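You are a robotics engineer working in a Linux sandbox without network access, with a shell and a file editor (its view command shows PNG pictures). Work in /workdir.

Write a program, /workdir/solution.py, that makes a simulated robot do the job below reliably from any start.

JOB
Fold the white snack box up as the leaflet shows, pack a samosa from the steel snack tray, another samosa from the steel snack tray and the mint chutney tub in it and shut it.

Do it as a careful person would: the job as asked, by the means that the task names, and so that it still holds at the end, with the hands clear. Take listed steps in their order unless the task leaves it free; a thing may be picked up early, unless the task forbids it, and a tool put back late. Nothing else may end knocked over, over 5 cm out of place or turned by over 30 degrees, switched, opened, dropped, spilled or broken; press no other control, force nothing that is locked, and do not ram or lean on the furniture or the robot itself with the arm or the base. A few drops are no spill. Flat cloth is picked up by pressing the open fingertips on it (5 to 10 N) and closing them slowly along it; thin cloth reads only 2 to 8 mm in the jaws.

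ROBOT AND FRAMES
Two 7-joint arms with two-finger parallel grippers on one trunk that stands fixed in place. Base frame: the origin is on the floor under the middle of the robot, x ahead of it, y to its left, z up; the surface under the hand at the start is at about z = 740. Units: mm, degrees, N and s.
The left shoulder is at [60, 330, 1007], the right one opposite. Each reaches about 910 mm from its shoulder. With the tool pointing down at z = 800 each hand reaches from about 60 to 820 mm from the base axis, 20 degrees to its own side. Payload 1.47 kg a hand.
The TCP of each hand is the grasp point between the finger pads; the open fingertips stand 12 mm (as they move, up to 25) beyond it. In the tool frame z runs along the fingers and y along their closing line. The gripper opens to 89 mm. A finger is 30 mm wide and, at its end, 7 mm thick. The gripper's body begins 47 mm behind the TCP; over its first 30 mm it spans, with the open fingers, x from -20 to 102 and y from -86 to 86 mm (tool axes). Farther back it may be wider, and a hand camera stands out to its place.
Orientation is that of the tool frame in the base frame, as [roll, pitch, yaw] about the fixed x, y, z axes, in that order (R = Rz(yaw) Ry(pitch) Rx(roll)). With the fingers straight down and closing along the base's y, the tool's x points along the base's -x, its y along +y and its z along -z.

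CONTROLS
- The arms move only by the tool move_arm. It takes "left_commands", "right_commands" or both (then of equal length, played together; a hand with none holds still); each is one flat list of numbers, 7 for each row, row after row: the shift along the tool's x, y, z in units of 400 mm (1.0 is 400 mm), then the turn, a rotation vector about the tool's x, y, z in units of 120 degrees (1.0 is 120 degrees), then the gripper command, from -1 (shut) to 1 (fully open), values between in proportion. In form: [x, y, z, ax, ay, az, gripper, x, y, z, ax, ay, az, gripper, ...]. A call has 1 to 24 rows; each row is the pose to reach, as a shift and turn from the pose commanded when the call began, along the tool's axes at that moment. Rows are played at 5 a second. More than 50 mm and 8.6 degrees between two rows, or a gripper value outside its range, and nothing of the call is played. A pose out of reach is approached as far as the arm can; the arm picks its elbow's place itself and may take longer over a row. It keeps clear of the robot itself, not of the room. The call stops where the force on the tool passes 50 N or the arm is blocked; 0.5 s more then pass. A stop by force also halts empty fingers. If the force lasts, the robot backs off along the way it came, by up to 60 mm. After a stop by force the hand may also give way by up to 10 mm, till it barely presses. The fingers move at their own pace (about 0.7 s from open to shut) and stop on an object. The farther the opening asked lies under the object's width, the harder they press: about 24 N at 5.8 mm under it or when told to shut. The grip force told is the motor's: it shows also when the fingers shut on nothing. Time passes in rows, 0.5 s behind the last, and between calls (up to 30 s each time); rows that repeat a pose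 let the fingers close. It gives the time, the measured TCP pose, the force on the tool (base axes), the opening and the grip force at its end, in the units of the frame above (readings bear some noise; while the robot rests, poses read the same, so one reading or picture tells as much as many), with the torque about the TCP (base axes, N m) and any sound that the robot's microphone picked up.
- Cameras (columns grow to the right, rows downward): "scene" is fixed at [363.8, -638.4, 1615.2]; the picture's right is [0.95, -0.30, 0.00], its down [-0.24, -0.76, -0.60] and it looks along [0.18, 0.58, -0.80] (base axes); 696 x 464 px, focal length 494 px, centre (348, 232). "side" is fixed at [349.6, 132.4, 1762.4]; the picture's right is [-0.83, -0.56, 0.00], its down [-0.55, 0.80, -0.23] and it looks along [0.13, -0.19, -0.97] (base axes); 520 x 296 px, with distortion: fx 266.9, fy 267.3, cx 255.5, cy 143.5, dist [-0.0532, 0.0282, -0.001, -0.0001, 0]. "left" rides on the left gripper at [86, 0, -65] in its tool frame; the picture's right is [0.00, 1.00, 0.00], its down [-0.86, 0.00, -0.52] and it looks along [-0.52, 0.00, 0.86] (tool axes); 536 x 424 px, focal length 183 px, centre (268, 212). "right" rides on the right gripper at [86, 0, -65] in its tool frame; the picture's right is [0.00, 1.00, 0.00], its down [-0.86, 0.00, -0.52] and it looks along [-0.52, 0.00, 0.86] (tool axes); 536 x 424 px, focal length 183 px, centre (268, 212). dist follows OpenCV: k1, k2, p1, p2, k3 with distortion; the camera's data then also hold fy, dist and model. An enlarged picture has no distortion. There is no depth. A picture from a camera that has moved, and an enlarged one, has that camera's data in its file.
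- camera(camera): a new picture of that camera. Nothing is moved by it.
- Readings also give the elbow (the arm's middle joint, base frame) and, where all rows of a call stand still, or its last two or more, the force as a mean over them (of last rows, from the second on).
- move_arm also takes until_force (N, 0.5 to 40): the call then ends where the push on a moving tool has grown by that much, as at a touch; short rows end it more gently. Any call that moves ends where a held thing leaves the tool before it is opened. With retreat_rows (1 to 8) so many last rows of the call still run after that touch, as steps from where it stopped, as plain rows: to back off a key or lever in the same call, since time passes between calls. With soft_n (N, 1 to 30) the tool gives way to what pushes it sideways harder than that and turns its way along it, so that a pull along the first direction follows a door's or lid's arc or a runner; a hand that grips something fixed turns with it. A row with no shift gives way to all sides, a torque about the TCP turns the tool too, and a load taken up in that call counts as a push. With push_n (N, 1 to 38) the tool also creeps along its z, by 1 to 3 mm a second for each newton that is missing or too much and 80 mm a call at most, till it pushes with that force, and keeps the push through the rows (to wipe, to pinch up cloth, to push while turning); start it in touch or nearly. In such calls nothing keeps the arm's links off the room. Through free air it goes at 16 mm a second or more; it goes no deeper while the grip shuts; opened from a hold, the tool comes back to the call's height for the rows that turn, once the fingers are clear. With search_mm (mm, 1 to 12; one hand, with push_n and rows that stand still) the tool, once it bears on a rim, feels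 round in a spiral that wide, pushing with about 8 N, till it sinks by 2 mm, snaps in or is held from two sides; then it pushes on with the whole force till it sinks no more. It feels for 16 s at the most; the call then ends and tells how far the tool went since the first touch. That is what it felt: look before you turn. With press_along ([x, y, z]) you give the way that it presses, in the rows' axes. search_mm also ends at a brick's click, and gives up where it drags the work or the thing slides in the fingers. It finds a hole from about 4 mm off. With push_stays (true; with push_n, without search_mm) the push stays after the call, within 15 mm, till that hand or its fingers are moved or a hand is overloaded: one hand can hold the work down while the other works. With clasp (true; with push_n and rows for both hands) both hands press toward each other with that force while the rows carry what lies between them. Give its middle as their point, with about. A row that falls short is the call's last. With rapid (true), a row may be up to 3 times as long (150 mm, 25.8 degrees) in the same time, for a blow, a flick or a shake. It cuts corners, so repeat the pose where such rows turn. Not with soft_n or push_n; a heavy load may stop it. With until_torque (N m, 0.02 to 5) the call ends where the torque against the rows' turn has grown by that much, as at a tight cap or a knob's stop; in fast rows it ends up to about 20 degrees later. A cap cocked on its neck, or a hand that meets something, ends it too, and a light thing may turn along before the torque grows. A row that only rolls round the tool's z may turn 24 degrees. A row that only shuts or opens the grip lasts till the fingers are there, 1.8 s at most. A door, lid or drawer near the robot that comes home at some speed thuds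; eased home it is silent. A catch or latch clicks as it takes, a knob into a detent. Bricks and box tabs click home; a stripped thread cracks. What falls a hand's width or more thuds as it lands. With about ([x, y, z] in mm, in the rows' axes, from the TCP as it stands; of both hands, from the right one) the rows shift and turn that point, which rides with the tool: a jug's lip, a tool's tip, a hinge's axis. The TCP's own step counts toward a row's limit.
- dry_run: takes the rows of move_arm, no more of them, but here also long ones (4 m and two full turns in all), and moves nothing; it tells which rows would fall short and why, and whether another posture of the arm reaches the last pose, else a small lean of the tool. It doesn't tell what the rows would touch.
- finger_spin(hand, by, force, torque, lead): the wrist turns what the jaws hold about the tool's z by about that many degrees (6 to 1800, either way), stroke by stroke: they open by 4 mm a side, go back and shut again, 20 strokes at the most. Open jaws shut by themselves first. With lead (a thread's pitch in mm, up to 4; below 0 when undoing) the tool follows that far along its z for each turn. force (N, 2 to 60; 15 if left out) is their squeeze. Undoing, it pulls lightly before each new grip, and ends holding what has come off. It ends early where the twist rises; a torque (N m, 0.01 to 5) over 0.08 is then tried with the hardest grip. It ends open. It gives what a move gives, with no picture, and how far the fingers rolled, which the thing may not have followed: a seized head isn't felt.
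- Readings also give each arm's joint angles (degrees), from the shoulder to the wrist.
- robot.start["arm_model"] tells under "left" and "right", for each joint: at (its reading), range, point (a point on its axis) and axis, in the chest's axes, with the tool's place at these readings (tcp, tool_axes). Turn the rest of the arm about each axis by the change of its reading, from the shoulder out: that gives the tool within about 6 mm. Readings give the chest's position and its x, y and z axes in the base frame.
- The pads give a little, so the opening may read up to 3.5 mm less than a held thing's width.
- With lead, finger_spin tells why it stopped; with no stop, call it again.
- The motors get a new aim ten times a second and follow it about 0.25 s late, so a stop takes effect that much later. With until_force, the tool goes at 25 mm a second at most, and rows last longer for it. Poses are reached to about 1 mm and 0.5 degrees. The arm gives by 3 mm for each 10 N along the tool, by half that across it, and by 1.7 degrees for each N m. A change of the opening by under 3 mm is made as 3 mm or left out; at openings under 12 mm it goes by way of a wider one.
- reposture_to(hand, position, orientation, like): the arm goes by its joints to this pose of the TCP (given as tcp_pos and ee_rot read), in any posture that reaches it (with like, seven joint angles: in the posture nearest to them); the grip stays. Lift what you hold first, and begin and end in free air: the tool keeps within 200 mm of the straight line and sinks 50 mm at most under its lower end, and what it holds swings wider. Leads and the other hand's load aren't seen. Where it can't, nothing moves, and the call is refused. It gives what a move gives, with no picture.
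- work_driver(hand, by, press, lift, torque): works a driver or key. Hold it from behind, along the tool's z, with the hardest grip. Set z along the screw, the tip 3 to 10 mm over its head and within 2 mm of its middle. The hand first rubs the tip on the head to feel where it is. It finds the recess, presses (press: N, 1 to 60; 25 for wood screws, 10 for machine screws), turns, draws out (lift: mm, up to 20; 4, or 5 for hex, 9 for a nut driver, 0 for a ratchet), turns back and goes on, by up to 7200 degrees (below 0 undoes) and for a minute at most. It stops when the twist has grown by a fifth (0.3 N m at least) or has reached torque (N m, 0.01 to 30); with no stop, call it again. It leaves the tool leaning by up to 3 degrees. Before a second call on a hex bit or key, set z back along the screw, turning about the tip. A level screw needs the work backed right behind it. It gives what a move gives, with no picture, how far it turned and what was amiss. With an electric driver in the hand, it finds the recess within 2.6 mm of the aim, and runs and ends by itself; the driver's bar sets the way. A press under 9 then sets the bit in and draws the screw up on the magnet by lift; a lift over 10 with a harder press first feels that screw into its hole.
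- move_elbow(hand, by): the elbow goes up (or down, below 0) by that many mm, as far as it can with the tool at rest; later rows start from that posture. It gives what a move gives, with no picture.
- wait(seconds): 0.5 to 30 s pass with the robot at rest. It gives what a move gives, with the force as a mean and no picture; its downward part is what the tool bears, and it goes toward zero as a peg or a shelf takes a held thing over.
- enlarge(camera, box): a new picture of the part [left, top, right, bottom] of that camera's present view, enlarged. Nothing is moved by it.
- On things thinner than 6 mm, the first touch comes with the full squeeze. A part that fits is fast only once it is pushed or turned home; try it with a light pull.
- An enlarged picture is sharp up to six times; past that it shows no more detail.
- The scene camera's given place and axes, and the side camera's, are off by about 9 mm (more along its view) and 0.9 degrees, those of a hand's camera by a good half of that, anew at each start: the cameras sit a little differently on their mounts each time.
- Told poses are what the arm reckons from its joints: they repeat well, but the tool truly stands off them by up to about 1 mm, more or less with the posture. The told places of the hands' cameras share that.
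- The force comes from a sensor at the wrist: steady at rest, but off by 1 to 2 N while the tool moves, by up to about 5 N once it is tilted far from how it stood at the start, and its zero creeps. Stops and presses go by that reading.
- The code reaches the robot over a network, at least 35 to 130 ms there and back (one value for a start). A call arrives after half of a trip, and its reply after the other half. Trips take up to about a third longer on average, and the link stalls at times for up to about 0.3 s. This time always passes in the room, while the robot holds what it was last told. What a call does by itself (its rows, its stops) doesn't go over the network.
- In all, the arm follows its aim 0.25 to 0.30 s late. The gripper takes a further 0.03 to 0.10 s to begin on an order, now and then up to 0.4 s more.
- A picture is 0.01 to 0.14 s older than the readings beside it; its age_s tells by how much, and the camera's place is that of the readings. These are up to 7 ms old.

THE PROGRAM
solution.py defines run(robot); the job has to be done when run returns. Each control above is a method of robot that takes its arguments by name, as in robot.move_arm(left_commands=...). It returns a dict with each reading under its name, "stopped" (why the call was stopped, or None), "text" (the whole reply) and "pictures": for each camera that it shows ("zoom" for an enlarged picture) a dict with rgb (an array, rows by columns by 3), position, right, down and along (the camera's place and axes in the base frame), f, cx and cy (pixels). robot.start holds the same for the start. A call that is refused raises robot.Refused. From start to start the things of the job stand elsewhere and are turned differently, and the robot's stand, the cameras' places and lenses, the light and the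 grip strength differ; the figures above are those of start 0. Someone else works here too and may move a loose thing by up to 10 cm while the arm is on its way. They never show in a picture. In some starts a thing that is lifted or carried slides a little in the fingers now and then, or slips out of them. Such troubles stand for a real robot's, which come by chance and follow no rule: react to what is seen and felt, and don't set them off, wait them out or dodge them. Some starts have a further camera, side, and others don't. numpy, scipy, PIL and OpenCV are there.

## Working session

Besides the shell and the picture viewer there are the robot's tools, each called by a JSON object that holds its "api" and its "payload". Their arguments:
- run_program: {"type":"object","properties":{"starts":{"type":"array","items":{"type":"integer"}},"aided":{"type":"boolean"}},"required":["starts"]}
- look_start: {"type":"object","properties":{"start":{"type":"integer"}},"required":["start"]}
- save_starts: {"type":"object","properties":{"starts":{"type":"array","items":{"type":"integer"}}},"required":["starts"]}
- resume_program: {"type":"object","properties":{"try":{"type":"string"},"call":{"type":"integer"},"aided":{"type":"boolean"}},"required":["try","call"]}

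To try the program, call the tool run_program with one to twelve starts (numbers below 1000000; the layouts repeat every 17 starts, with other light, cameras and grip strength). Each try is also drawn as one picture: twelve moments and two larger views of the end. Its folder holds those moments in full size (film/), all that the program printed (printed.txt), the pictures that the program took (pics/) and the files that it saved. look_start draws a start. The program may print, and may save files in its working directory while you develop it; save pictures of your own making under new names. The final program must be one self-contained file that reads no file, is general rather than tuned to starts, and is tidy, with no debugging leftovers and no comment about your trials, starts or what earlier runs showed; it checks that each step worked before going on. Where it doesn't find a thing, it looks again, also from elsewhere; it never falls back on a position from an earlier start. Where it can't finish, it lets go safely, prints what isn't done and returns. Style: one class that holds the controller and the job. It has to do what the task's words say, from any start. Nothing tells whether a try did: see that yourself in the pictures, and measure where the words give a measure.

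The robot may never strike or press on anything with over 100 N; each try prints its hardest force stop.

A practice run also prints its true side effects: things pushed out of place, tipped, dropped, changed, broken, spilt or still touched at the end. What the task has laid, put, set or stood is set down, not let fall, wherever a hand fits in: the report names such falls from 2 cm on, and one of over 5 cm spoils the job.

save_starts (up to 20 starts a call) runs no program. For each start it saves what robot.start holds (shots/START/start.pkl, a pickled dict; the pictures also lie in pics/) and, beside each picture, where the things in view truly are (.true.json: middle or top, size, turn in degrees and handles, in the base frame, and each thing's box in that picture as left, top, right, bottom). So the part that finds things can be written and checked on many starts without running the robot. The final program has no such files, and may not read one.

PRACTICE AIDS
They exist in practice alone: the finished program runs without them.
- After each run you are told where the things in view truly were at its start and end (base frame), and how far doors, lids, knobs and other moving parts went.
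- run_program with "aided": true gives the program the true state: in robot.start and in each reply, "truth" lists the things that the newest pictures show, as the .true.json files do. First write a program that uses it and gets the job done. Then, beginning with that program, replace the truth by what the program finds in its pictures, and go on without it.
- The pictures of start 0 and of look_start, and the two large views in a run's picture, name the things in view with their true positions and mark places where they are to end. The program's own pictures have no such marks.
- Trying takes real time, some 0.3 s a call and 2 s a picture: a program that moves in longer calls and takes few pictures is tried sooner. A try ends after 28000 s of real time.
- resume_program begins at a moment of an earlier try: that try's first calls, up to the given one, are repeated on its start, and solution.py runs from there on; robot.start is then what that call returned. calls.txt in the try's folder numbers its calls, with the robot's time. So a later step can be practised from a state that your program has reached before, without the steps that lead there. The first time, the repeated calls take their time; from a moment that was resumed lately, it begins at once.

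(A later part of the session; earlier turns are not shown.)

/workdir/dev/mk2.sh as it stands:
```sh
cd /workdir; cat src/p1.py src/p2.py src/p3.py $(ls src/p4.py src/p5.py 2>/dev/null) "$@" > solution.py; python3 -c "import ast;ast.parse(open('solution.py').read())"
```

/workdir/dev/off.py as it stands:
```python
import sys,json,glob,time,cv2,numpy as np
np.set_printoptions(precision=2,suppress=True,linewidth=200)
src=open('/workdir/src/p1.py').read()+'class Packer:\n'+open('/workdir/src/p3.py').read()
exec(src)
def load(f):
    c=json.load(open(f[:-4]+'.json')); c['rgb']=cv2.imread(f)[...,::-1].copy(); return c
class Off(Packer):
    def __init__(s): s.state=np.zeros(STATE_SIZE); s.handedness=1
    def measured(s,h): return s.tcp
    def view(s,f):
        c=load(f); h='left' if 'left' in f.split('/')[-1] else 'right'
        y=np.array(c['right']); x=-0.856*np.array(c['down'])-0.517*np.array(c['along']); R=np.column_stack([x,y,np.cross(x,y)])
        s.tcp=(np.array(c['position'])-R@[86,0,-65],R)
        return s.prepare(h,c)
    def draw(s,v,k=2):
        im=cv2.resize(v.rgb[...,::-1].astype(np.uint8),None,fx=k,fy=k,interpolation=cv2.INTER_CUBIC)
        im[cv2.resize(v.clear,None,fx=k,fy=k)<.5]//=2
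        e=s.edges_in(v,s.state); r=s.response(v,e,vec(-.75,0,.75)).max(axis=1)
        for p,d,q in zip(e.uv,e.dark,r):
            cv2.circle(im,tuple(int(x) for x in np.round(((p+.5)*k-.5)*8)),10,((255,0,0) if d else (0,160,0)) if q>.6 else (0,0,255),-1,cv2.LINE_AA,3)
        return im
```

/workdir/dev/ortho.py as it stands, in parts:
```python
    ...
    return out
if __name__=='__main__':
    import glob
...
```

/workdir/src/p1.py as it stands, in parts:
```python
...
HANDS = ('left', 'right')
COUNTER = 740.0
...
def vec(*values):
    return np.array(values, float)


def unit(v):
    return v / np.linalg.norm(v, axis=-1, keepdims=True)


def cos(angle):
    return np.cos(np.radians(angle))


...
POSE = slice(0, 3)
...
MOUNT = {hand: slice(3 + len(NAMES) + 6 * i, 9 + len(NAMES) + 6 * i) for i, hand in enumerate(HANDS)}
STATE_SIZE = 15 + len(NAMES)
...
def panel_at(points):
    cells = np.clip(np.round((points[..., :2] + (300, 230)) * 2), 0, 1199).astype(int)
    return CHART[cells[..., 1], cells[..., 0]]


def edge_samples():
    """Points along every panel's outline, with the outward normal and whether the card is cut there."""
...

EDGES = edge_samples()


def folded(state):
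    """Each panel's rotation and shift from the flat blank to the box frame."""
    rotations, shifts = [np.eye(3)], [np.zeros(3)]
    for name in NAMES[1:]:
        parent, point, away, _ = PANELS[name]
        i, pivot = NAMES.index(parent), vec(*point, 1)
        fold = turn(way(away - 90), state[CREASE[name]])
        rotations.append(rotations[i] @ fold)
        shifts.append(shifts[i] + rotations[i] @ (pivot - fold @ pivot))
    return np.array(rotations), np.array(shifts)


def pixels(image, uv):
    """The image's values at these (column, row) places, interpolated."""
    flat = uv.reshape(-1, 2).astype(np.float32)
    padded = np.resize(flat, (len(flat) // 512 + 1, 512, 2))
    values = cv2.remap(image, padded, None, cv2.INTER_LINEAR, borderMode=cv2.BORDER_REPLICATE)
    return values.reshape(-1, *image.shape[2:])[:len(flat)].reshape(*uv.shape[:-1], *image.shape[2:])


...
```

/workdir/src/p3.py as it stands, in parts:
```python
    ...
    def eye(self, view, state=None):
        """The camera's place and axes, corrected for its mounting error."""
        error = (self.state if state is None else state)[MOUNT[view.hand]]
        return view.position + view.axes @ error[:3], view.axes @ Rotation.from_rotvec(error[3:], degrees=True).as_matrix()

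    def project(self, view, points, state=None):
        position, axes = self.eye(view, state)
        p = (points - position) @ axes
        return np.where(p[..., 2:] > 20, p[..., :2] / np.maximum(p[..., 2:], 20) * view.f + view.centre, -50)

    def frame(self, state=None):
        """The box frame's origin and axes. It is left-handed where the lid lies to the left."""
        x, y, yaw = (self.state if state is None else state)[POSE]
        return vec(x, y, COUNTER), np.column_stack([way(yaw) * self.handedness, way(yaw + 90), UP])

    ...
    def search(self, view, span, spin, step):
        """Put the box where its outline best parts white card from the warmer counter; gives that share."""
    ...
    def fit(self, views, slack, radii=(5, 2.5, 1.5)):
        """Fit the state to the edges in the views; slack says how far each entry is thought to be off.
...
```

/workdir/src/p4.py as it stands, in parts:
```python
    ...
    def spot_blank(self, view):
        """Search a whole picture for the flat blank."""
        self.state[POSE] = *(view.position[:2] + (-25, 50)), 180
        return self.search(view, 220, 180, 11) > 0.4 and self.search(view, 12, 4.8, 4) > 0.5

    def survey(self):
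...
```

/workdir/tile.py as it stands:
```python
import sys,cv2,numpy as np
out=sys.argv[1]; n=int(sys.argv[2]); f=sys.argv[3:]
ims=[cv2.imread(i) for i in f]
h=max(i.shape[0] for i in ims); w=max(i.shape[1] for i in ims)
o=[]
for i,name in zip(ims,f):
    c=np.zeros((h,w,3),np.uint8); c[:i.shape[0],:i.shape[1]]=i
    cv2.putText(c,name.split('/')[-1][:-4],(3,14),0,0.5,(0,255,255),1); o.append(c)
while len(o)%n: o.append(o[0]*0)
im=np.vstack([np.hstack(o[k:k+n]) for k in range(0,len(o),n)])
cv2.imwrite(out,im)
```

{"api": "run_program", "payload": {"starts": [17,18,19,20,21,22,23,24,25], "aided": true}}

```text
start 17: the program ran to its end; ended at 26 s after 18 calls; force stops 0; side effects: none; picture: runs/068_start17/film.png
truly, at the start (base frame, mm): white snack box middle [499.0, -129.0, 741.0], turned -158.0 degrees; samosa middle [566.0, 157.0, 756.0], turned 92.0 degrees; white snack box inside top [499.0, -130.0, 742.0], turned -158.0 degrees; samosa middle [617.0, 91.0, 756.0], turned 42.0 degrees; mint chutney tub middle [520.0, 233.0, 757.0], turned 34.0 degrees; white snack box right side middle [384.0, -175.0, 741.0], turned to 0.0 degrees (shut 90.0, open 0.0); white snack box front wall middle [459.0, -29.0, 741.0], turned to 0.0 degrees (shut 90.0, open 0.0); white snack box right front ear middle [345.0, -76.0, 741.0], turned to 0.0 degrees (shut 90.0, open 0.0); white snack box wall top middle [448.0, -1.0, 741.0], turned to 0.0 degrees (shut 90.0, open 0.0); white snack box back wall middle [539.0, -229.0, 741.0], turned to -0.0 degrees (shut 90.0, open 0.0); white snack box right back ear middle [423.0, -274.0, 741.0], turned to -0.0 degrees (shut 90.0, open 0.0); white snack box inner wall middle [437.0, 27.0, 741.0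], turned to 0.0 degrees (shut 90.0, open 0.0); steel snack tray middle [571.0, 159.0, 747.0], turned 34.0 degrees; white snack box left side middle [614.0, -83.0, 741.0], turned to -0.2 degrees (shut 90.0, open 0.0); white snack box left front ear middle [574.0, 15.0, 741.0], turned to -0.0 degrees (shut 90.0, open 0.0); white snack box left back ear middle [653.0, -182.0, 741.0], turned to 0.0 degrees (shut 90.0, open 0.0)
truly, at the end (base frame, mm): white snack box middle [499.0, -129.0, 741.0], turned -158.0 degrees; samosa middle [566.0, 157.0, 756.0], turned 92.0 degrees; white snack box inside top [499.0, -130.0, 742.0], turned -158.0 degrees; samosa middle [617.0, 91.0, 756.0], turned 42.0 degrees; mint chutney tub middle [520.0, 233.0, 757.0], turned 34.0 degrees; white snack box front wall middle [459.0, -29.0, 741.0], turned to 0.0 degrees (shut 90.0, open 0.0); white snack box lid middle [577.0, -326.0, 741.0], turned to -0.0 degrees (shut 90.0, open 0.0); white snack box wall top middle [448.0, -1.0, 741.0], turned to 0.0 degrees (shut 90.0, open 0.0); white snack box inner wall middle [437.0, 27.0, 741.0], turned to 0.0 degrees (shut 90.0, open 0.0); white snack box back wall middle [539.0, -229.0, 741.0], turned to -0.0 degrees (shut 90.0, open 0.0); white snack box left lid wing middle [685.0, -287.0, 741.0], turned to 0.0 degrees (shut 90.0, open 0.0); white snack box left front ear middle [574.0, 15.0, 741.0], turned to -0.0 degrees (shut 90.0, open 0.0); white snack box right lid wing middle [472.0, -372.0, 741.0], turned to 0.0 degrees (shut 90.0, open 0.0); white snack box lid flap middle [614.0, -419.0, 741.0], turned to 0.0 degrees (shut 90.0, open 0.0); white snack box right front ear middle [345.0, -76.0, 741.0], turned to 0.0 degrees (shut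 90.0, open 0.0); white snack box left back ear middle [653.0, -182.0, 741.0], turned to 0.0 degrees (shut 90.0, open 0.0)
truly, parts that move: white snack box right side turns from 90 (shut) to 0 (open) degrees: 0 at the start, 0 to 0 on the way, 0 at the end; white snack box front wall turns from 90 (shut) to 0 (open) degrees: 0 at the start, 0 to 0 on the way, 0 at the end; white snack box right front ear turns from 90 (shut) to 0 (open) degrees: 0 at the start, 0 to 0 on the way, 0 at the end; white snack box wall top turns from 90 (shut) to 0 (open) degrees: 0 at the start, 0 to 0 on the way, 0 at the end; white snack box back wall turns from 90 (shut) to 0 (open) degrees: -0 at the start, -0 to -0 on the way, -0 at the end; white snack box right back ear turns from 90 (shut) to 0 (open) degrees: -0 at the start, -0 to -0 on the way, -0 at the end; white snack box inner wall turns from 90 (shut) to 0 (open) degrees: 0 at the start, 0 to 0 on the way, 0 at the end; white snack box left side turns from 90 (shut) to 0 (open) degrees: -0.2 at the start, -0.2 to -0.2 on the way, -0.2 at the end
fit 0.96
[-0.  -0.1 -0.2] 25.2

start 18: the program ran to its end; ended at 28 s after 18 calls; force stops 0; side effects: none; picture: runs/068_start18/film.png
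truly, at the start (base frame, mm): white snack box middle [440.0, -240.0, 741.0], turned 180.0 degrees; samosa middle [380.0, 48.0, 754.0], turned -49.0 degrees; white snack box inside top [440.0, -242.0, 742.0], turned 180.0 degrees; samosa middle [447.0, 98.0, 754.0], turned 1.0 degrees; mint chutney tub middle [524.0, 142.0, 756.0], turned -57.0 degrees; steel snack tray middle [449.0, 92.0, 746.0], turned -57.0 degrees; white snack box left side middle [564.0, -241.0, 741.0], turned to 0.0 degrees (shut 90.0, open 0.0); white snack box left back ear middle [563.0, -347.0, 741.0], turned to 0.0 degrees (shut 90.0, open 0.0); white snack box back wall middle [440.0, -348.0, 741.0], turned to -0.0 degrees (shut 90.0, open 0.0); white snack box inner wall middle [440.0, -72.0, 741.0], turned to -0.0 degrees (shut 90.0, open 0.0); white snack box left front ear middle [564.0, -134.0, 741.0], turned to -0.0 degrees (shut 90.0, open 0.0); white snack box front wall middle [440.0, -133.0, 741.0], turned to -0.0 degrees (shut 90.0, open 0.0); white snack box wall top middle [440.0, -102.0, 741.0], turned to -0.0 degrees (shut 90.0, open 0.0); white snack box left lid wing middle [554.0, -456.0, 741.0], turned to 0.0 degrees (shut 90.0, open 0.0); white snack box lid middle [439.0, -452.0, 741.0], turned to 0.0 degrees (shut 90.0, open 0.0); white snack box right side middle [316.0, -240.0, 741.0], turned to -0.0 degrees (shut 90.0, open 0.0)
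truly, at the end (base frame, mm): white snack box middle [440.0, -240.0, 741.0], turned 180.0 degrees; samosa middle [380.0, 48.0, 754.0], turned -49.0 degrees; white snack box inside top [440.0, -242.0, 742.0], turned 180.0 degrees; samosa middle [447.0, 98.0, 754.0], turned 1.0 degrees; mint chutney tub middle [524.0, 142.0, 756.0], turned -57.0 degrees; white snack box front wall middle [440.0, -133.0, 741.0], turned to -0.0 degrees (shut 90.0, open 0.0); white snack box lid middle [439.0, -452.0, 741.0], turned to 0.0 degrees (shut 90.0, open 0.0); white snack box wall top middle [440.0, -102.0, 741.0], turned to -0.0 degrees (shut 90.0, open 0.0); white snack box inner wall middle [440.0, -72.0, 741.0], turned to -0.0 degrees (shut 90.0, open 0.0); white snack box back wall middle [440.0, -348.0, 741.0], turned to -0.0 degrees (shut 90.0, open 0.0); white snack box right lid wing middle [325.0, -456.0, 741.0], turned to 0.0 degrees (shut 90.0, open 0.0); white snack box left lid wing middle [554.0, -456.0, 741.0], turned to 0.0 degrees (shut 90.0, open 0.0); white snack box right front ear middle [316.0, -133.0, 741.0], turned to -0.0 degrees (shut 90.0, open 0.0); white snack box lid flap middle [439.0, -552.0, 741.0], turned to -0.0 degrees (shut 90.0, open 0.0); white snack box left front ear middle [564.0, -134.0, 741.0], turned to -0.0 degrees (shut 90.0, open 0.0); white snack box right back ear middle [316.0, -347.0, 741.0], turned to 0.0 degrees (shut 90.0, open 0.0)
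truly, parts that move: white snack box left side turns from 90 (shut) to 0 (open) degrees: 0 at the start, 0 to 0 on the way, 0 at the end; white snack box left back ear turns from 90 (shut) to 0 (open) degrees: 0 at the start, 0 to 0 on the way, 0 at the end; white snack box back wall turns from 90 (shut) to 0 (open) degrees: -0 at the start, -0 to -0 on the way, -0 at the end; white snack box inner wall turns from 90 (shut) to 0 (open) degrees: -0 at the start, -0 to -0 on the way, -0 at the end; white snack box left front ear turns from 90 (shut) to 0 (open) degrees: -0 at the start, -0 to -0 on the way, -0 at the end; white snack box front wall turns from 90 (shut) to 0 (open) degrees: -0 at the start, -0 to -0 on the way, -0 at the end; white snack box wall top turns from 90 (shut) to 0 (open) degrees: -0 at the start, -0 to -0 on the way, -0 at the end; white snack box left lid wing turns from 90 (shut) to 0 (open) degrees: 0 at the start, 0 to 0 on the way, 0 at the end
fit 0.98
[-0.7 -0.6 -0.2] 26.9

start 19: the program ran to its end; ended at 24 s after 18 calls; force stops 0; side effects: none; picture: runs/068_start19/film.png
truly, at the start (base frame, mm): white snack box middle [384.0, -26.0, 741.0], turned -178.0 degrees; samosa middle [483.0, 214.0, 756.0], turned 91.0 degrees; white snack box inside top [384.0, -27.0, 742.0], turned -178.0 degrees; samosa middle [400.0, 219.0, 756.0], turned 141.0 degrees; mint chutney tub middle [313.0, 236.0, 757.0], turned 83.0 degrees; white snack box left side middle [508.0, -21.0, 741.0], turned to 0.0 degrees (shut 90.0, open 0.0); white snack box left back ear middle [511.0, -128.0, 741.0], turned to 0.0 degrees (shut 90.0, open 0.0); white snack box left front ear middle [504.0, 85.0, 741.0], turned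 to -0.0 degrees (shut 90.0, open 0.0); white snack box back wall middle [387.0, -133.0, 741.0], turned to 0.1 degrees (shut 90.0, open 0.0); white snack box front wall middle [380.0, 82.0, 741.0], turned to 0.0 degrees (shut 90.0, open 0.0); white snack box wall top middle [379.0, 112.0, 741.0], turned to -0.1 degrees (shut 90.0, open 0.0); white snack box inner wall middle [378.0, 142.0, 741.0], turned to -0.1 degrees (shut 90.0, open 0.0); white snack box right side middle [260.0, -30.0, 741.0], turned to -0.0 degrees (shut 90.0, open 0.0); white snack box left lid wing middle [506.0, -237.0, 741.0], turned to 0.0 degrees (shut 90.0, open 0.0); white snack box lid middle [391.0, -237.0, 741.0], turned to -0.1 degrees (shut 90.0, open 0.0); white snack box right back ear middle [264.0, -137.0, 741.0], turned to 0.0 degrees (shut 90.0, open 0.0)
truly, at the end (base frame, mm): white snack box middle [384.0, -26.0, 741.0], turned -178.0 degrees; samosa middle [483.0, 214.0, 756.0], turned 91.0 degrees; white snack box inside top [384.0, -27.0, 742.0], turned -178.0 degrees; samosa middle [400.0, 219.0, 756.0], turned 141.0 degrees; mint chutney tub middle [313.0, 236.0, 757.0], turned 83.0 degrees; white snack box front wall middle [380.0, 82.0, 741.0], turned to 0.0 degrees (shut 90.0, open 0.0); white snack box wall top middle [379.0, 112.0, 741.0], turned to -0.1 degrees (shut 90.0, open 0.0); white snack box lid middle [391.0, -237.0, 741.0], turned to -0.1 degrees (shut 90.0, open 0.0); white snack box inner wall middle [378.0, 142.0, 741.0], turned to -0.1 degrees (shut 90.0, open 0.0); white snack box back wall middle [387.0, -133.0, 741.0], turned to 0.1 degrees (shut 90.0, open 0.0); white snack box right lid wing middle [277.0, -245.0, 741.0], turned to 0.0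 degrees (shut 90.0, open 0.0); white snack box left lid wing middle [506.0, -237.0, 741.0], turned to 0.0 degrees (shut 90.0, open 0.0); white snack box right front ear middle [256.0, 76.0, 741.0], turned to -0.0 degrees (shut 90.0, open 0.0); white snack box left front ear middle [504.0, 85.0, 741.0], turned to -0.0 degrees (shut 90.0, open 0.0); white snack box lid flap middle [395.0, -337.0, 741.0], turned to 0.0 degrees (shut 90.0, open 0.0); steel snack tray middle [402.0, 225.0, 747.0], turned 83.0 degrees
truly, parts that move: white snack box left side turns from 90 (shut) to 0 (open) degrees: 0 at the start, 0 to 0 on the way, 0 at the end; white snack box left back ear turns from 90 (shut) to 0 (open) degrees: 0 at the start, 0 to 0 on the way, 0 at the end; white snack box left front ear turns from 90 (shut) to 0 (open) degrees: -0 at the start, -0 to -0 on the way, -0 at the end; white snack box back wall turns from 90 (shut) to 0 (open) degrees: 0.1 at the start, 0.1 to 0.1 on the way, 0.1 at the end; white snack box front wall turns from 90 (shut) to 0 (open) degrees: 0 at the start, 0 to 0 on the way, 0 at the end; white snack box wall top turns from 90 (shut) to 0 (open) degrees: -0.1 at the start, -0.1 to -0.1 on the way, -0.1 at the end; white snack box inner wall turns from 90 (shut) to 0 (open) degrees: -0.1 at the start, -0.1 to -0.1 on the way, -0.1 at the end; white snack box right side turns from 90 (shut) to 0 (open) degrees: -0 at the start, -0 to -0 on the way, -0 at the end
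fit 0.92
[-0.1  0.1 -0.1] 23.2

start 20: the program ran to its end; ended at 27 s after 18 calls; force stops 0; side effects: none; picture: runs/068_start20/film.png
truly, at the start (base frame, mm): white snack box middle [382.0, -186.0, 741.0], turned -174.0 degrees; samosa middle [564.0, 197.0, 754.0], turned 92.0 degrees; white snack box inside top [382.0, -187.0, 742.0], turned -174.0 degrees; samosa middle [615.0, 130.0, 754.0], turned 42.0 degrees; mint chutney tub middle [520.0, 274.0, 756.0], turned 34.0 degrees; white snack box left front ear middle [494.0, -67.0, 741.0], turned to -0.0 degrees (shut 90.0, open 0.0); white snack box left side middle [506.0, -173.0, 741.0], turned to 0.0 degrees (shut 90.0, open 0.0); white snack box front wall middle [371.0, -79.0, 741.0], turned to -0.0 degrees (shut 90.0, open 0.0); white snack box wall top middle [368.0, -49.0, 741.0], turned to -0.0 degrees (shut 90.0, open 0.0); white snack box inner wall middle [364.0, -19.0, 741.0], turned to -0.0 degrees (shut 90.0, open 0.0); snack box leaflet middle [708.0, -205.0, 873.0], turned -101.0 degrees; white snack box left back ear middle [517.0, -279.0, 741.0], turned to 0.0 degrees (shut 90.0, open 0.0); white snack box back wall middle [394.0, -293.0, 741.0], turned to -0.0 degrees (shut 90.0, open 0.0); steel snack tray middle [570.0, 199.0, 746.0], turned 34.0 degrees; white snack box right front ear middle [248.0, -93.0, 741.0], turned to -0.0 degrees (shut 90.0, open 0.0); white snack box right side middle [259.0, -199.0, 741.0], turned to -0.0 degrees (shut 90.0, open 0.0)
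truly, at the end (base frame, mm): white snack box middle [382.0, -186.0, 741.0], turned -174.0 degrees; samosa middle [564.0, 197.0, 754.0], turned 92.0 degrees; white snack box inside top [382.0, -187.0, 742.0], turned -174.0 degrees; samosa middle [615.0, 130.0, 754.0], turned 42.0 degrees; mint chutney tub middle [520.0, 274.0, 756.0], turned 34.0 degrees; white snack box front wall middle [371.0, -79.0, 741.0], turned to -0.0 degrees (shut 90.0, open 0.0); white snack box wall top middle [368.0, -49.0, 741.0], turned to -0.0 degrees (shut 90.0, open 0.0); white snack box lid middle [405.0, -396.0, 741.0], turned to 0.0 degrees (shut 90.0, open 0.0); white snack box inner wall middle [364.0, -19.0, 741.0], turned to -0.0 degrees (shut 90.0, open 0.0); white snack box back wall middle [394.0, -293.0, 741.0], turned to -0.0 degrees (shut 90.0, open 0.0); white snack box right lid wing middle [291.0, -412.0, 741.0], turned to 0.0 degrees (shut 90.0, open 0.0); white snack box right front ear middle [248.0, -93.0, 741.0], turned to -0.0 degrees (shut 90.0, open 0.0); white snack box left lid wing middle [519.0, -388.0, 741.0], turned to 0.0 degrees (shut 90.0, open 0.0); white snack box lid flap middle [415.0, -496.0, 741.0], turned to -0.0 degrees (shut 90.0, open 0.0); white snack box left front ear middle [494.0, -67.0, 741.0], turned to -0.0 degrees (shut 90.0, open 0.0); white snack box right back ear middle [270.0, -305.0, 741.0], turned to 0.0 degrees (shut 90.0, open 0.0)
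truly, parts that move: white snack box left front ear turns from 90 (shut) to 0 (open) degrees: -0 at the start, -0 to -0 on the way, -0 at the end; white snack box left side turns from 90 (shut) to 0 (open) degrees: 0 at the start, 0 to 0 on the way, 0 at the end; white snack box front wall turns from 90 (shut) to 0 (open) degrees: -0 at the start, -0 to -0 on the way, -0 at the end; white snack box wall top turns from 90 (shut) to 0 (open) degrees: -0 at the start, -0 to -0 on the way, -0 at the end; white snack box inner wall turns from 90 (shut) to 0 (open) degrees: -0 at the start, -0 to -0 on the way, -0 at the end; white snack box left back ear turns from 90 (shut) to 0 (open) degrees: 0 at the start, 0 to 0 on the way, 0 at the end; white snack box back wall turns from 90 (shut) to 0 (open) degrees: -0 at the start, -0 to -0 on the way, -0 at the end; white snack box right front ear turns from 90 (shut) to 0 (open) degrees: -0 at the start, -0 to -0 on the way, -0 at the end
fit 0.98
[ 0.3 -0.  -0.1] 25.8

start 21: the program ran to its end; ended at 28 s after 18 calls; force stops 0; side effects: none; picture: runs/068_start21/film.png
truly, at the start (base frame, mm): white snack box middle [408.0, -214.0, 741.0], turned -175.0 degrees; samosa middle [552.0, 200.0, 754.0], turned 127.0 degrees; white snack box inside top [408.0, -216.0, 742.0], turned -175.0 degrees; samosa middle [632.0, 175.0, 754.0], turned 77.0 degrees; mint chutney tub middle [472.0, 237.0, 756.0], turned 69.0 degrees; white snack box front wall middle [398.0, -107.0, 741.0], turned to -0.0 degrees (shut 90.0, open 0.0); steel snack tray middle [556.0, 205.0, 746.0], turned 69.0 degrees; white snack box wall top middle [395.0, -77.0, 741.0], turned to 0.0 degrees (shut 90.0, open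 0.0); white snack box left side middle [532.0, -203.0, 741.0], turned to 0.0 degrees (shut 90.0, open 0.0); white snack box left front ear middle [521.0, -97.0, 741.0], turned to -0.0 degrees (shut 90.0, open 0.0); white snack box inner wall middle [392.0, -47.0, 741.0], turned to 0.0 degrees (shut 90.0, open 0.0); white snack box back wall middle [418.0, -322.0, 741.0], turned to -0.0 degrees (shut 90.0, open 0.0); white snack box right side middle [284.0, -226.0, 741.0], turned to -0.0 degrees (shut 90.0, open 0.0); white snack box right front ear middle [275.0, -120.0, 741.0], turned to -0.0 degrees (shut 90.0, open 0.0); white snack box left back ear middle [541.0, -309.0, 741.0], turned to 0.0 degrees (shut 90.0, open 0.0); snack box leaflet middle [717.0, -186.0, 873.0], turned -102.0 degrees
truly, at the end (base frame, mm): white snack box middle [408.0, -214.0, 741.0], turned -175.0 degrees; samosa middle [552.0, 200.0, 754.0], turned 127.0 degrees; white snack box inside top [408.0, -216.0, 742.0], turned -175.0 degrees; samosa middle [632.0, 175.0, 754.0], turned 77.0 degrees; mint chutney tub middle [472.0, 237.0, 756.0], turned 69.0 degrees; white snack box front wall middle [398.0, -107.0, 741.0], turned to -0.0 degrees (shut 90.0, open 0.0); white snack box wall top middle [395.0, -77.0, 741.0], turned to 0.0 degrees (shut 90.0, open 0.0); white snack box lid middle [428.0, -425.0, 741.0], turned to 0.0 degrees (shut 90.0, open 0.0); white snack box inner wall middle [392.0, -47.0, 741.0], turned to 0.0 degrees (shut 90.0, open 0.0); white snack box back wall middle [418.0, -322.0, 741.0], turned to -0.0 degrees (shut 90.0, open 0.0); white snack box right lid wing middle [315.0, -440.0, 741.0], turned to 0.0 degrees (shut 90.0, open 0.0); white snack box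 left lid wing middle [542.0, -418.0, 741.0], turned to 0.0 degrees (shut 90.0, open 0.0); white snack box left front ear middle [521.0, -97.0, 741.0], turned to -0.0 degrees (shut 90.0, open 0.0); white snack box right front ear middle [275.0, -120.0, 741.0], turned to -0.0 degrees (shut 90.0, open 0.0); white snack box lid flap middle [438.0, -525.0, 741.0], turned to -0.0 degrees (shut 90.0, open 0.0); white snack box right back ear middle [295.0, -332.0, 741.0], turned to 0.0 degrees (shut 90.0, open 0.0)
truly, parts that move: white snack box front wall turns from 90 (shut) to 0 (open) degrees: -0 at the start, -0 to -0 on the way, -0 at the end; white snack box wall top turns from 90 (shut) to 0 (open) degrees: 0 at the start, 0 to 0 on the way, 0 at the end; white snack box left side turns from 90 (shut) to 0 (open) degrees: 0 at the start, 0 to 0 on the way, 0 at the end; white snack box left front ear turns from 90 (shut) to 0 (open) degrees: -0 at the start, -0 to -0 on the way, -0 at the end; white snack box inner wall turns from 90 (shut) to 0 (open) degrees: 0 at the start, 0 to 0 on the way, 0 at the end; white snack box back wall turns from 90 (shut) to 0 (open) degrees: -0 at the start, -0 to -0 on the way, -0 at the end; white snack box right side turns from 90 (shut) to 0 (open) degrees: -0 at the start, -0 to -0 on the way, -0 at the end; white snack box right front ear turns from 90 (shut) to 0 (open) degrees: -0 at the start, -0 to -0 on the way, -0 at the end
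fit 0.98
[-0.3 -0.2  0.2] 26.9

start 22: the program ran to its end; ended at 26 s after 18 calls; force stops 0; side effects: none; picture: runs/068_start22/film.png
truly, at the start (base frame, mm): white snack box middle [508.0, -240.0, 741.0], turned -20.0 degrees; samosa middle [543.0, 192.0, 754.0], turned -46.0 degrees; white snack box inside top [509.0, -239.0, 742.0], turned -20.0 degrees; samosa middle [461.0, 208.0, 754.0], turned -96.0 degrees; mint chutney tub middle [628.0, 164.0, 756.0], turned -104.0 degrees; steel snack tray middle [540.0, 187.0, 746.0], turned -104.0 degrees; white snack box left back ear middle [429.0, -97.0, 741.0], turned to 0.0 degrees (shut 90.0, open 0.0); white snack box lid flap middle [615.0, 53.0, 741.0], turned to -0.0 degrees (shut 90.0, open 0.0); white snack box left side middle [392.0, -197.0, 741.0], turned to 0.0 degrees (shut 90.0, open 0.0); white snack box left lid wing middle [475.0, 2.0, 741.0], turned to 0.0 degrees (shut 90.0, open 0.0); white snack box back wall middle [545.0, -139.0, 741.0], turned to -0.0 degrees (shut 90.0, open 0.0); white snack box lid middle [581.0, -41.0, 741.0], turned to 0.0 degrees (shut 90.0, open 0.0); white snack box left front ear middle [356.0, -297.0, 741.0], turned to -0.0 degrees (shut 90.0, open 0.0); white snack box front wall middle [472.0, -341.0, 741.0], turned to -0.0 degrees (shut 90.0, open 0.0); white snack box right back ear middle [661.0, -182.0, 741.0], turned to 0.0 degrees (shut 90.0, open 0.0); roti cloth middle [606.0, 531.0, 753.0], its own corners [[530.0, 536.0, 741.0], [606.0, 578.0, 741.0], [732.0, 582.0, 741.0], [619.0, 480.0, 741.0]], 30% lying open
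truly, at the end (base frame, mm): white snack box middle [508.0, -240.0, 741.0], turned -20.0 degrees; samosa middle [543.0, 192.0, 754.0], turned -46.0 degrees; white snack box inside top [509.0, -239.0, 742.0], turned -20.0 degrees; samosa middle [461.0, 208.0, 754.0], turned -96.0 degrees; mint chutney tub middle [628.0, 164.0, 756.0], turned -104.0 degrees; white snack box front wall middle [472.0, -341.0, 741.0], turned to -0.0 degrees (shut 90.0, open 0.0); white snack box wall top middle [461.0, -369.0, 741.0], turned to 0.0 degrees (shut 90.0, open 0.0); white snack box lid middle [581.0, -41.0, 741.0], turned to 0.0 degrees (shut 90.0, open 0.0); white snack box inner wall middle [451.0, -398.0, 741.0], turned to 0.0 degrees (shut 90.0, open 0.0); white snack box back wall middle [545.0, -139.0, 741.0], turned to -0.0 degrees (shut 90.0, open 0.0); white snack box right lid wing middle [690.0, -76.0, 741.0], turned to 0.0 degrees (shut 90.0, open 0.0); white snack box right front ear middle [588.0, -382.0, 741.0], turned to -0.0 degrees (shut 90.0, open 0.0); white snack box left lid wing middle [475.0, 2.0, 741.0], turned to 0.0 degrees (shut 90.0, open 0.0); white snack box lid flap middle [615.0, 53.0, 741.0], turned to -0.0 degrees (shut 90.0, open 0.0); white snack box left front ear middle [356.0, -297.0, 741.0], turned to -0.0 degrees (shut 90.0, open 0.0); white snack box right back ear middle [661.0, -182.0, 741.0], turned to 0.0 degrees (shut 90.0, open 0.0)
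truly, parts that move: white snack box left back ear turns from 90 (shut) to 0 (open) degrees: 0 at the start, 0 to 0 on the way, 0 at the end; white snack box lid flap turns from 90 (shut) to 0 (open) degrees: -0 at the start, -0 to -0 on the way, -0 at the end; white snack box left side turns from 90 (shut) to 0 (open) degrees: 0 at the start, 0 to 0 on the way, 0 at the end; white snack box left lid wing turns from 90 (shut) to 0 (open) degrees: 0 at the start, 0 to 0 on the way, 0 at the end; white snack box back wall turns from 90 (shut) to 0 (open) degrees: -0 at the start, -0 to -0 on the way, -0 at the end; white snack box lid turns from 90 (shut) to 0 (open) degrees: 0 at the start, 0 to 0 on the way, 0 at the end; white snack box left front ear turns from 90 (shut) to 0 (open) degrees: -0 at the start, -0 to -0 on the way, -0 at the end; white snack box front wall turns from 90 (shut) to 0 (open) degrees: -0 at the start, -0 to -0 on the way, -0 at the end
fit 0.98
[0.5 0.5 0.1] 24.9

start 23: the program ran to its end; ended at 27 s after 18 calls; force stops 0; side effects: none; picture: runs/068_start23/film.png
truly, at the start (base frame, mm): white snack box middle [595.0, -82.0, 741.0], turned -174.0 degrees; samosa middle [689.0, 252.0, 754.0], turned -130.0 degrees; white snack box inside top [595.0, -83.0, 742.0], turned -174.0 degrees; samosa middle [748.0, 193.0, 754.0], turned -80.0 degrees; mint chutney tub middle [803.0, 123.0, 756.0], turned -138.0 degrees; white snack box right back ear middle [482.0, -200.0, 741.0], turned to 0.0 degrees (shut 90.0, open 0.0); white snack box right side middle [472.0, -94.0, 741.0], turned to -0.0 degrees (shut 90.0, open 0.0); white snack box right lid wing middle [502.0, -308.0, 741.0], turned to 0.0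 degrees (shut 90.0, open 0.0); white snack box right front ear middle [462.0, 12.0, 741.0], turned to -0.0 degrees (shut 90.0, open 0.0); white snack box inner wall middle [579.0, 85.0, 741.0], turned to -0.0 degrees (shut 90.0, open 0.0); white snack box back wall middle [606.0, -189.0, 741.0], turned to -0.0 degrees (shut 90.0, open 0.0); white snack box wall top middle [582.0, 55.0, 741.0], turned to -0.0 degrees (shut 90.0, open 0.0); white snack box lid middle [616.0, -293.0, 741.0], turned to 0.0 degrees (shut 90.0, open 0.0); white snack box front wall middle [585.0, 25.0, 741.0], turned to -0.0 degrees (shut 90.0, open 0.0); white snack box lid flap middle [625.0, -392.0, 741.0], turned to -0.0 degrees (shut 90.0, open 0.0); white snack box left back ear middle [729.0, -176.0, 741.0], turned to 0.0 degrees (shut 90.0, open 0.0)
truly, at the end (base frame, mm): white snack box middle [595.0, -82.0, 741.0], turned -174.0 degrees; samosa middle [689.0, 252.0, 754.0], turned -130.0 degrees; white snack box inside top [595.0, -83.0, 742.0], turned -174.0 degrees; samosa middle [748.0, 193.0, 754.0], turned -80.0 degrees; mint chutney tub middle [803.0, 123.0, 756.0], turned -138.0 degrees; white snack box front wall middle [585.0, 25.0, 741.0], turned to -0.0 degrees (shut 90.0, open 0.0); white snack box lid middle [616.0, -293.0, 741.0], turned to 0.0 degrees (shut 90.0, open 0.0); white snack box wall top middle [582.0, 55.0, 741.0], turned to -0.0 degrees (shut 90.0, open 0.0); white snack box inner wall middle [579.0, 85.0, 741.0], turned to -0.0 degrees (shut 90.0, open 0.0); white snack box back wall middle [606.0, -189.0, 741.0], turned to -0.0 degrees (shut 90.0, open 0.0); white snack box right lid wing middle [502.0, -308.0, 741.0], turned to 0.0 degrees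 (shut 90.0, open 0.0); white snack box right front ear middle [462.0, 12.0, 741.0], turned to -0.0 degrees (shut 90.0, open 0.0); white snack box left lid wing middle [730.0, -286.0, 741.0], turned to 0.0 degrees (shut 90.0, open 0.0); white snack box lid flap middle [625.0, -392.0, 741.0], turned to -0.0 degrees (shut 90.0, open 0.0); white snack box left front ear middle [708.0, 36.0, 741.0], turned to -0.0 degrees (shut 90.0, open 0.0); white snack box right back ear middle [482.0, -200.0, 741.0], turned to 0.0 degrees (shut 90.0, open 0.0)
truly, parts that move: white snack box right back ear turns from 90 (shut) to 0 (open) degrees: 0 at the start, 0 to 0 on the way, 0 at the end; white snack box right side turns from 90 (shut) to 0 (open) degrees: -0 at the start, -0 to -0 on the way, -0 at the end; white snack box right lid wing turns from 90 (shut) to 0 (open) degrees: 0 at the start, 0 to 0 on the way, 0 at the end; white snack box right front ear turns from 90 (shut) to 0 (open) degrees: -0 at the start, -0 to -0 on the way, -0 at the end; white snack box inner wall turns from 90 (shut) to 0 (open) degrees: -0 at the start, -0 to -0 on the way, -0 at the end; white snack box back wall turns from 90 (shut) to 0 (open) degrees: -0 at the start, -0 to -0 on the way, -0 at the end; white snack box wall top turns from 90 (shut) to 0 (open) degrees: -0 at the start, -0 to -0 on the way, -0 at the end; white snack box lid turns from 90 (shut) to 0 (open) degrees: 0 at the start, 0 to 0 on the way, 0 at the end
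fit 0.97
[ 1.1  0.4 -0.4] 25.4

start 24: the program crashed; ended at 42 s after 32 calls; force stops 0; side effects: none; picture: runs/068_start24/film.png
truly, at the start (base frame, mm): white snack box middle [461.0, -237.0, 741.0], turned 173.0 degrees; samosa middle [590.0, 116.0, 754.0], turned -46.0 degrees; white snack box inside top [461.0, -238.0, 742.0], turned 173.0 degrees; samosa middle [507.0, 131.0, 754.0], turned -96.0 degrees; mint chutney tub middle [674.0, 90.0, 756.0], turned -104.0 degrees; steel snack tray middle [587.0, 111.0, 746.0], turned -104.0 degrees; white snack box right side middle [338.0, -221.0, 741.0], turned to -0.0 degrees (shut 90.0, open 0.0); white snack box back wall middle [447.0, -343.0, 741.0], turned to -0.0 degrees (shut 90.0, open 0.0); white snack box front wall middle [475.0, -130.0, 741.0], turned to -0.0 degrees (shut 90.0, open 0.0); white snack box right back ear middle [324.0, -326.0, 741.0], turned to 0.0 degrees (shut 90.0, open 0.0); white snack box right front ear middle [352.0, -115.0, 741.0], turned to -0.0 degrees (shut 90.0, open 0.0); white snack box wall top middle [479.0, -100.0, 741.0], turned to -0.0 degrees (shut 90.0, open 0.0); white snack box left side middle [584.0, -253.0, 741.0], turned to 0.0 degrees (shut 90.0, open 0.0); white snack box inner wall middle [483.0, -70.0, 741.0], turned to -0.0 degrees (shut 90.0, open 0.0); white snack box left back ear middle [570.0, -358.0, 741.0], turned to 0.0 degrees (shut 90.0, open 0.0); white snack box left front ear middle [598.0, -147.0, 741.0], turned to -0.0 degrees (shut 90.0, open 0.0)
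truly, at the end (base frame, mm): white snack box middle [461.0, -237.0, 741.0], turned 173.0 degrees; samosa middle [590.0, 116.0, 754.0], turned -46.0 degrees; white snack box inside top [461.0, -238.0, 742.0], turned 173.0 degrees; samosa middle [507.0, 131.0, 754.0], turned -96.0 degrees; mint chutney tub middle [674.0, 90.0, 756.0], turned -104.0 degrees; white snack box right front ear middle [352.0, -115.0, 741.0], turned to -0.0 degrees (shut 90.0, open 0.0); white snack box front wall middle [475.0, -130.0, 741.0], turned to -0.0 degrees (shut 90.0, open 0.0); white snack box wall top middle [479.0, -100.0, 741.0], turned to -0.0 degrees (shut 90.0, open 0.0); white snack box inner wall middle [483.0, -70.0, 741.0], turned to -0.0 degrees (shut 90.0, open 0.0); white snack box right side middle [338.0, -221.0, 741.0], turned to -0.0 degrees (shut 90.0, open 0.0); roti cloth middle [456.0, 481.0, 753.0], its own corners [[380.0, 486.0, 741.0], [456.0, 528.0, 741.0], [582.0, 532.0, 741.0], [469.0, 431.0, 741.0]], 30% lying open; white snack box left front ear middle [598.0, -147.0, 741.0], turned to -0.0 degrees (shut 90.0, open 0.0); white snack box right back ear middle [324.0, -326.0, 741.0], turned to 0.0 degrees (shut 90.0, open 0.0); white snack box back wall middle [447.0, -343.0, 741.0], turned to -0.0 degrees (shut 90.0, open 0.0); white snack box left side middle [584.0, -253.0, 741.0], turned to 0.0 degrees (shut 90.0, open 0.0); snack box leaflet middle [728.0, -227.0, 873.0], turned -103.0 degrees
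truly, parts that move: white snack box right side turns from 90 (shut) to 0 (open) degrees: -0 at the start, -0 to -0 on the way, -0 at the end; white snack box back wall turns from 90 (shut) to 0 (open) degrees: -0 at the start, -0 to -0 on the way, -0 at the end; white snack box front wall turns from 90 (shut) to 0 (open) degrees: -0 at the start, -0 to -0 on the way, -0 at the end; white snack box right back ear turns from 90 (shut) to 0 (open) degrees: 0 at the start, 0 to 0 on the way, 0 at the end; white snack box right front ear turns from 90 (shut) to 0 (open) degrees: -0 at the start, -0 to -0 on the way, -0 at the end; white snack box wall top turns from 90 (shut) to 0 (open) degrees: -0 at the start, -0 to -0 on the way, -0 at the end; white snack box left side turns from 90 (shut) to 0 (open) degrees: 0 at the start, 0 to 0 on the way, 0 at the end; white snack box inner wall turns from 90 (shut) to 0 (open) degrees: -0 at the start, -0 to -0 on the way, -0 at the end
Traceback (most recent call last):
  File "solution.py", line 529, in run
    b=Dev(robot); b.survey()
                  ~~~~~~~~^^
  File "solution.py", line 516, in survey
    raise Trouble('the flat box was not found')
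<run_path>.Trouble: the flat box was not found

start 25: the program ran to its end; ended at 28 s after 18 calls; force stops 0; side effects: none; picture: runs/068_start25/film.png
truly, at the start (base frame, mm): white snack box middle [407.0, -139.0, 741.0], turned 172.0 degrees; samosa middle [629.0, 284.0, 754.0], turned -180.0 degrees; white snack box inside top [407.0, -140.0, 742.0], turned 172.0 degrees; samosa middle [623.0, 200.0, 754.0], turned -130.0 degrees; mint chutney tub middle [605.0, 113.0, 756.0], turned 172.0 degrees; white snack box left side middle [530.0, -155.0, 741.0], turned to 0.0 degrees (shut 90.0, open 0.0); white snack box front wall middle [422.0, -32.0, 741.0], turned to -0.0 degrees (shut 90.0, open 0.0); white snack box back wall middle [393.0, -246.0, 741.0], turned to -0.0 degrees (shut 90.0, open 0.0); white snack box left front ear middle [544.0, -50.0, 741.0], turned to -0.0 degrees (shut 90.0, open 0.0); white snack box wall top middle [426.0, -2.0, 741.0], turned to -0.0 degrees (shut 90.0, open 0.0); white snack box left back ear middle [516.0, -261.0, 741.0], turned to 0.0 degrees (shut 90.0, open 0.0); white snack box right side middle [284.0, -122.0, 741.0], turned to 0.0 degrees (shut 90.0, open 0.0); white snack box inner wall middle [430.0, 28.0, 741.0], turned to -0.0 degrees (shut 90.0, open 0.0); white snack box right front ear middle [299.0, -17.0, 741.0], turned to -0.0 degrees (shut 90.0, open 0.0); white snack box right back ear middle [270.0, -228.0, 741.0], turned to 0.0 degrees (shut 90.0, open 0.0); steel snack tray middle [617.0, 203.0, 746.0], turned 172.0 degrees
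truly, at the end (base frame, mm): white snack box middle [407.0, -139.0, 741.0], turned 172.0 degrees; samosa middle [629.0, 284.0, 754.0], turned -180.0 degrees; white snack box inside top [407.0, -140.0, 742.0], turned 172.0 degrees; samosa middle [623.0, 200.0, 754.0], turned -130.0 degrees; mint chutney tub middle [605.0, 113.0, 756.0], turned 172.0 degrees; white snack box front wall middle [422.0, -32.0, 741.0], turned to -0.0 degrees (shut 90.0, open 0.0); white snack box wall top middle [426.0, -2.0, 741.0], turned to -0.0 degrees (shut 90.0, open 0.0); white snack box lid middle [379.0, -349.0, 741.0], turned to 0.0 degrees (shut 90.0, open 0.0); white snack box inner wall middle [430.0, 28.0, 741.0], turned to -0.0 degrees (shut 90.0, open 0.0); white snack box back wall middle [393.0, -246.0, 741.0], turned to -0.0 degrees (shut 90.0, open 0.0); white snack box left lid wing middle [492.0, -368.0, 741.0], turned to 0.0 degrees (shut 90.0, open 0.0); white snack box left front ear middle [544.0, -50.0, 741.0], turned to -0.0 degrees (shut 90.0, open 0.0); white snack box right lid wing middle [265.0, -337.0, 741.0], turned to 0.0 degrees (shut 90.0, open 0.0); white snack box lid flap middle [365.0, -448.0, 741.0], turned to -0.0 degrees (shut 90.0, open 0.0); white snack box right front ear middle [299.0, -17.0, 741.0], turned to -0.0 degrees (shut 90.0, open 0.0); white snack box left back ear middle [516.0, -261.0, 741.0], turned to 0.0 degrees (shut 90.0, open 0.0)
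truly, parts that move: white snack box left side turns from 90 (shut) to 0 (open) degrees: 0 at the start, 0 to 0 on the way, 0 at the end; white snack box front wall turns from 90 (shut) to 0 (open) degrees: -0 at the start, -0 to -0 on the way, -0 at the end; white snack box back wall turns from 90 (shut) to 0 (open) degrees: -0 at the start, -0 to -0 on the way, -0 at the end; white snack box left front ear turns from 90 (shut) to 0 (open) degrees: -0 at the start, -0 to -0 on the way, -0 at the end; white snack box wall top turns from 90 (shut) to 0 (open) degrees: -0 at the start, -0 to -0 on the way, -0 at the end; white snack box left back ear turns from 90 (shut) to 0 (open) degrees: 0 at the start, 0 to 0 on the way, 0 at the end; white snack box right side turns from 90 (shut) to 0 (open) degrees: 0 at the start, 0 to 0 on the way, 0 at the end; white snack box inner wall turns from 90 (shut) to 0 (open) degrees: -0 at the start, -0 to -0 on the way, -0 at the end
fit 0.97
[-0.1  0.3  0.4] 27.1
```

```bash
cd /workdir; ls runs/068_start24/pics | grep png | tr '\n' ' '; P=runs/068_start24/pics; python3 tile.py v/a.png 2 $(ls $P/0*.png | grep -v 000_ | head -2); cat > dev/t3.py <<'E'
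from off import *
for st in (24,17,20):
    b=Off(); V=[b.view(f) for f in sorted(glob.glob(f'/workdir/runs/068_start{st}/pics/0*.png')) if '/000' not in f][:2]
    for v in V:
        b.state[POSE]=*(v.position[:2]+(-25,50)),180
        t=time.time(); s1=b.search(v,220,180,11); p1=b.state[POSE].copy(); s2=b.search(v,12,4.8,4); print(st,v.hand,s1,p1,s2,b.state[POSE],time.time()-t)
E
cd dev; python3 t3.py
```

```text
000_left.png 000_right.png 000_scene.png 000_side.png 009_left.png 010_right.png 018_left.png 019_right.png 028_left.png 029_right.png 038_left.png 039_right.png 24 left 0.25360015 [470.8 349.4 211.2] 0.18025082 [462.8 353.4 214.4] 1.750995397567749
24 right 0.6708563 [ 470.8 -233.   171.6] 0.44880584 [ 462.8 -245.   173.2] 1.6143457889556885
17 left 0.2930374 [635.5 239.2  30.8] 0.21455258 [635.5 239.2  30.8] 1.4038941860198975
17 right 0.84977454 [ 504.2 -134.1  202.4] 0.67596495 [ 504.2 -130.1  200.8] 1.398183822631836
20 left 0.2666549 [592.7 325.9  39.6] 0.18612011 [604.7 317.9  42.8] 1.6931064128875732
20 right 0.84454805 [ 381.8 -188.7  184.8] 0.73504245 [ 377.8 -188.7  186.4] 1.681215763092041
```

View /workdir/v/a.png

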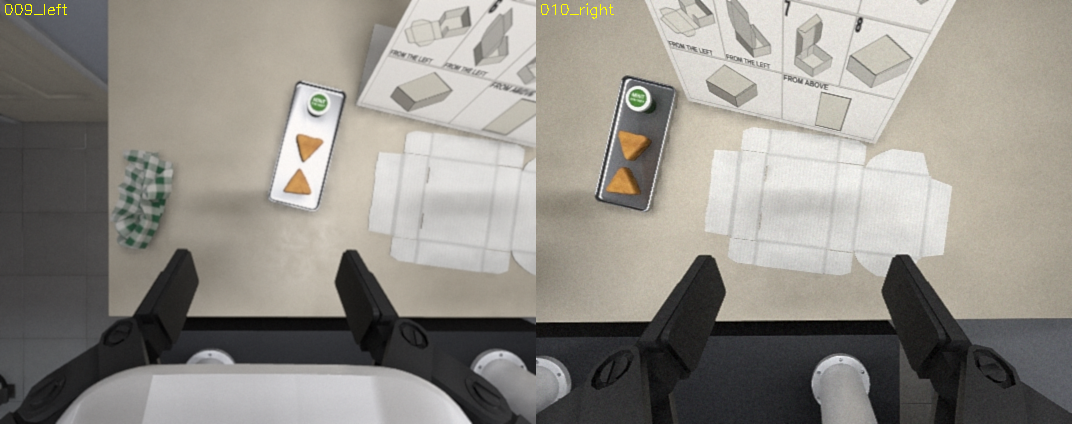

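```bash
cd /workdir; python3 - <<'E'
s=open('src/p4.py').read()
s=s.replace("""        return self.search(view, 220, 180, 11) > 0.4 and self.search(view, 12, 4.8, 4) > 0.5
""","""        found = self.search(view, 220, 180, 11) > 0.42
        self.search(view, 12, 4.8, 4)
        return found
""")
s+='''
    def from_above(self, view, points):
        """The picture's log colours at these points, and which of the points it shows."""
        uv = self.project(view, points)
        position = self.eye(view)[0]
        steep = unit(position - points)[..., 2] > 0.45
        return pixels(view.log, uv), (pixels(view.clear, uv) > 0.99) & steep

    def map_counter(self, views):
        """Map how far each spot of the counter is from its edge, and from the things that stand on it."""
        origin, axes = self.frame()
        card = panel_at((MAP - origin) @ axes) >= 0
        outside = ndimage.distance_transform_edt(~card) * MAP_CELL
        votes, looks = np.zeros(card.shape), np.zeros(card.shape)
        for view in views:
            colour, shown = self.from_above(view, MAP)
            white, round_it = shown & ndimage.binary_erosion(card, iterations=3), shown & (outside > 10) & (outside < 60)
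            if min(white.sum(), round_it.sum()) < 150:
                continue
            colour -= np.median(colour[white], axis=0)
            usual = np.median(colour[round_it], axis=0)
            warmth = (colour[..., 0] - colour[..., 2]) / (usual[0] - usual[2])
            green = (colour - usual) @ (-0.5, 1, -0.5)
            votes += shown & (warmth > 0.55) & (warmth < 2.6) & (abs(green) < 0.07) & (colour[..., 1] > usual[1] - 0.8)
            looks += shown
        bare = ndimage.binary_opening(votes > 0.4 * looks, iterations=2) | (outside < 9)
        labels = ndimage.label(bare)[0]
        bare = labels == np.median(labels[card])
        hull = cv2.convexHull(np.argwhere(bare)[:, ::-1].astype(np.int32))
        counter = cv2.fillConvexPoly(np.zeros(card.shape, np.uint8), hull, 1) > 0
        taken = ndimage.binary_opening(counter & ~bare, iterations=2)
        self.dbg = votes, looks, taken, counter
        self.to_edge, self.to_things = (
            (ndimage.distance_transform_edt(good) - ndimage.distance_transform_edt(~good)) * MAP_CELL for good in (counter, ~taken))
'''
open('src/p4.py','w').write(s)
s=open('src/p1.py').read()
s=s.replace('''def folded(state):''','''MAP_CELL = 4
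MAP = np.dstack(np.meshgrid(np.arange(100, 1000, MAP_CELL), np.arange(-800, 700, MAP_CELL), COUNTER, indexing='ij'))


def folded(state):''').replace("EDGES = edge_samples()\n\n\nMAP_CELL","EDGES = edge_samples()\n\nMAP_CELL")
open('src/p1.py','w').write(s)
s=open('dev/off.py').read()
s=s.replace("open('/workdir/src/p3.py').read()","''.join(open(f).read() for f in sorted(glob.glob('/workdir/src/p[3-9].py')))")
s=s.replace("'class Packer:\\n'","open('/workdir/src/p2.py').read()").replace("s.handedness=1","s.handedness=1; s.shoulder={'left':vec(60,330,1007),'right':vec(60,-330,1007)}")
open('dev/off.py','w').write(s)
E
cat > dev/t4.py <<'E'
from off import *
import os,pickle
def get(d):
    b=Off(); V=[b.view(f) for f in sorted(glob.glob(d+'/pics/0*.png')) if '/000' not in f][:8]
    if os.path.exists(d+'/state.npy'): b.state=np.load(d+'/state.npy')
    else:
        b.spot_blank(V[1]); sl=np.zeros(STATE_SIZE); sl[POSE]=20,20,5; sl[MOUNT['left']]=sl[MOUNT['right']]=5,5,8,.6,.6,.6
        b.fit(V,sl,(12,8,5,2.5,1.5)); np.save(d+'/state.npy',b.state)
    b.handedness=1 if cos(b.state[2])<0 else -1; b.front_hand,b.lid_hand=HANDS[::b.handedness]
    b.map_counter(V); return b,V
D=[f'/workdir/runs/068_start{s}' for s in (17,18,19,20,21,22,23,25)]+['/workdir/runs/066_start7']
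if __name__=='__main__':
  ims=[]
  for d in D:
    b,V=get(d); votes,looks,taken,counter=b.dbg
    im=np.repeat((votes/np.maximum(looks,1)*200+30*(looks>0))[...,None],3,2).astype(np.uint8)
    im[taken,2]=200; im[~counter,0]=150
    ims.append(cv2.resize(im[::-1,::-1],None,fx=1.5,fy=1.5,interpolation=cv2.INTER_NEAREST))
  cv2.imwrite('/workdir/v/a.png',np.vstack([np.hstack(ims[i:i+3]) for i in (0,3,6)]))
E
cd dev; python3 - <<'E'
exec(open('off.py').read())
print(MAP.shape)
E
```

```text
(225, 375, 3)
```

```bash
cd /workdir/dev; ls ../runs/068_start17; python3 t4.py
```

```text
calls.txt
film
film.png
pics
printed.txt
solution.py
state.npy
```

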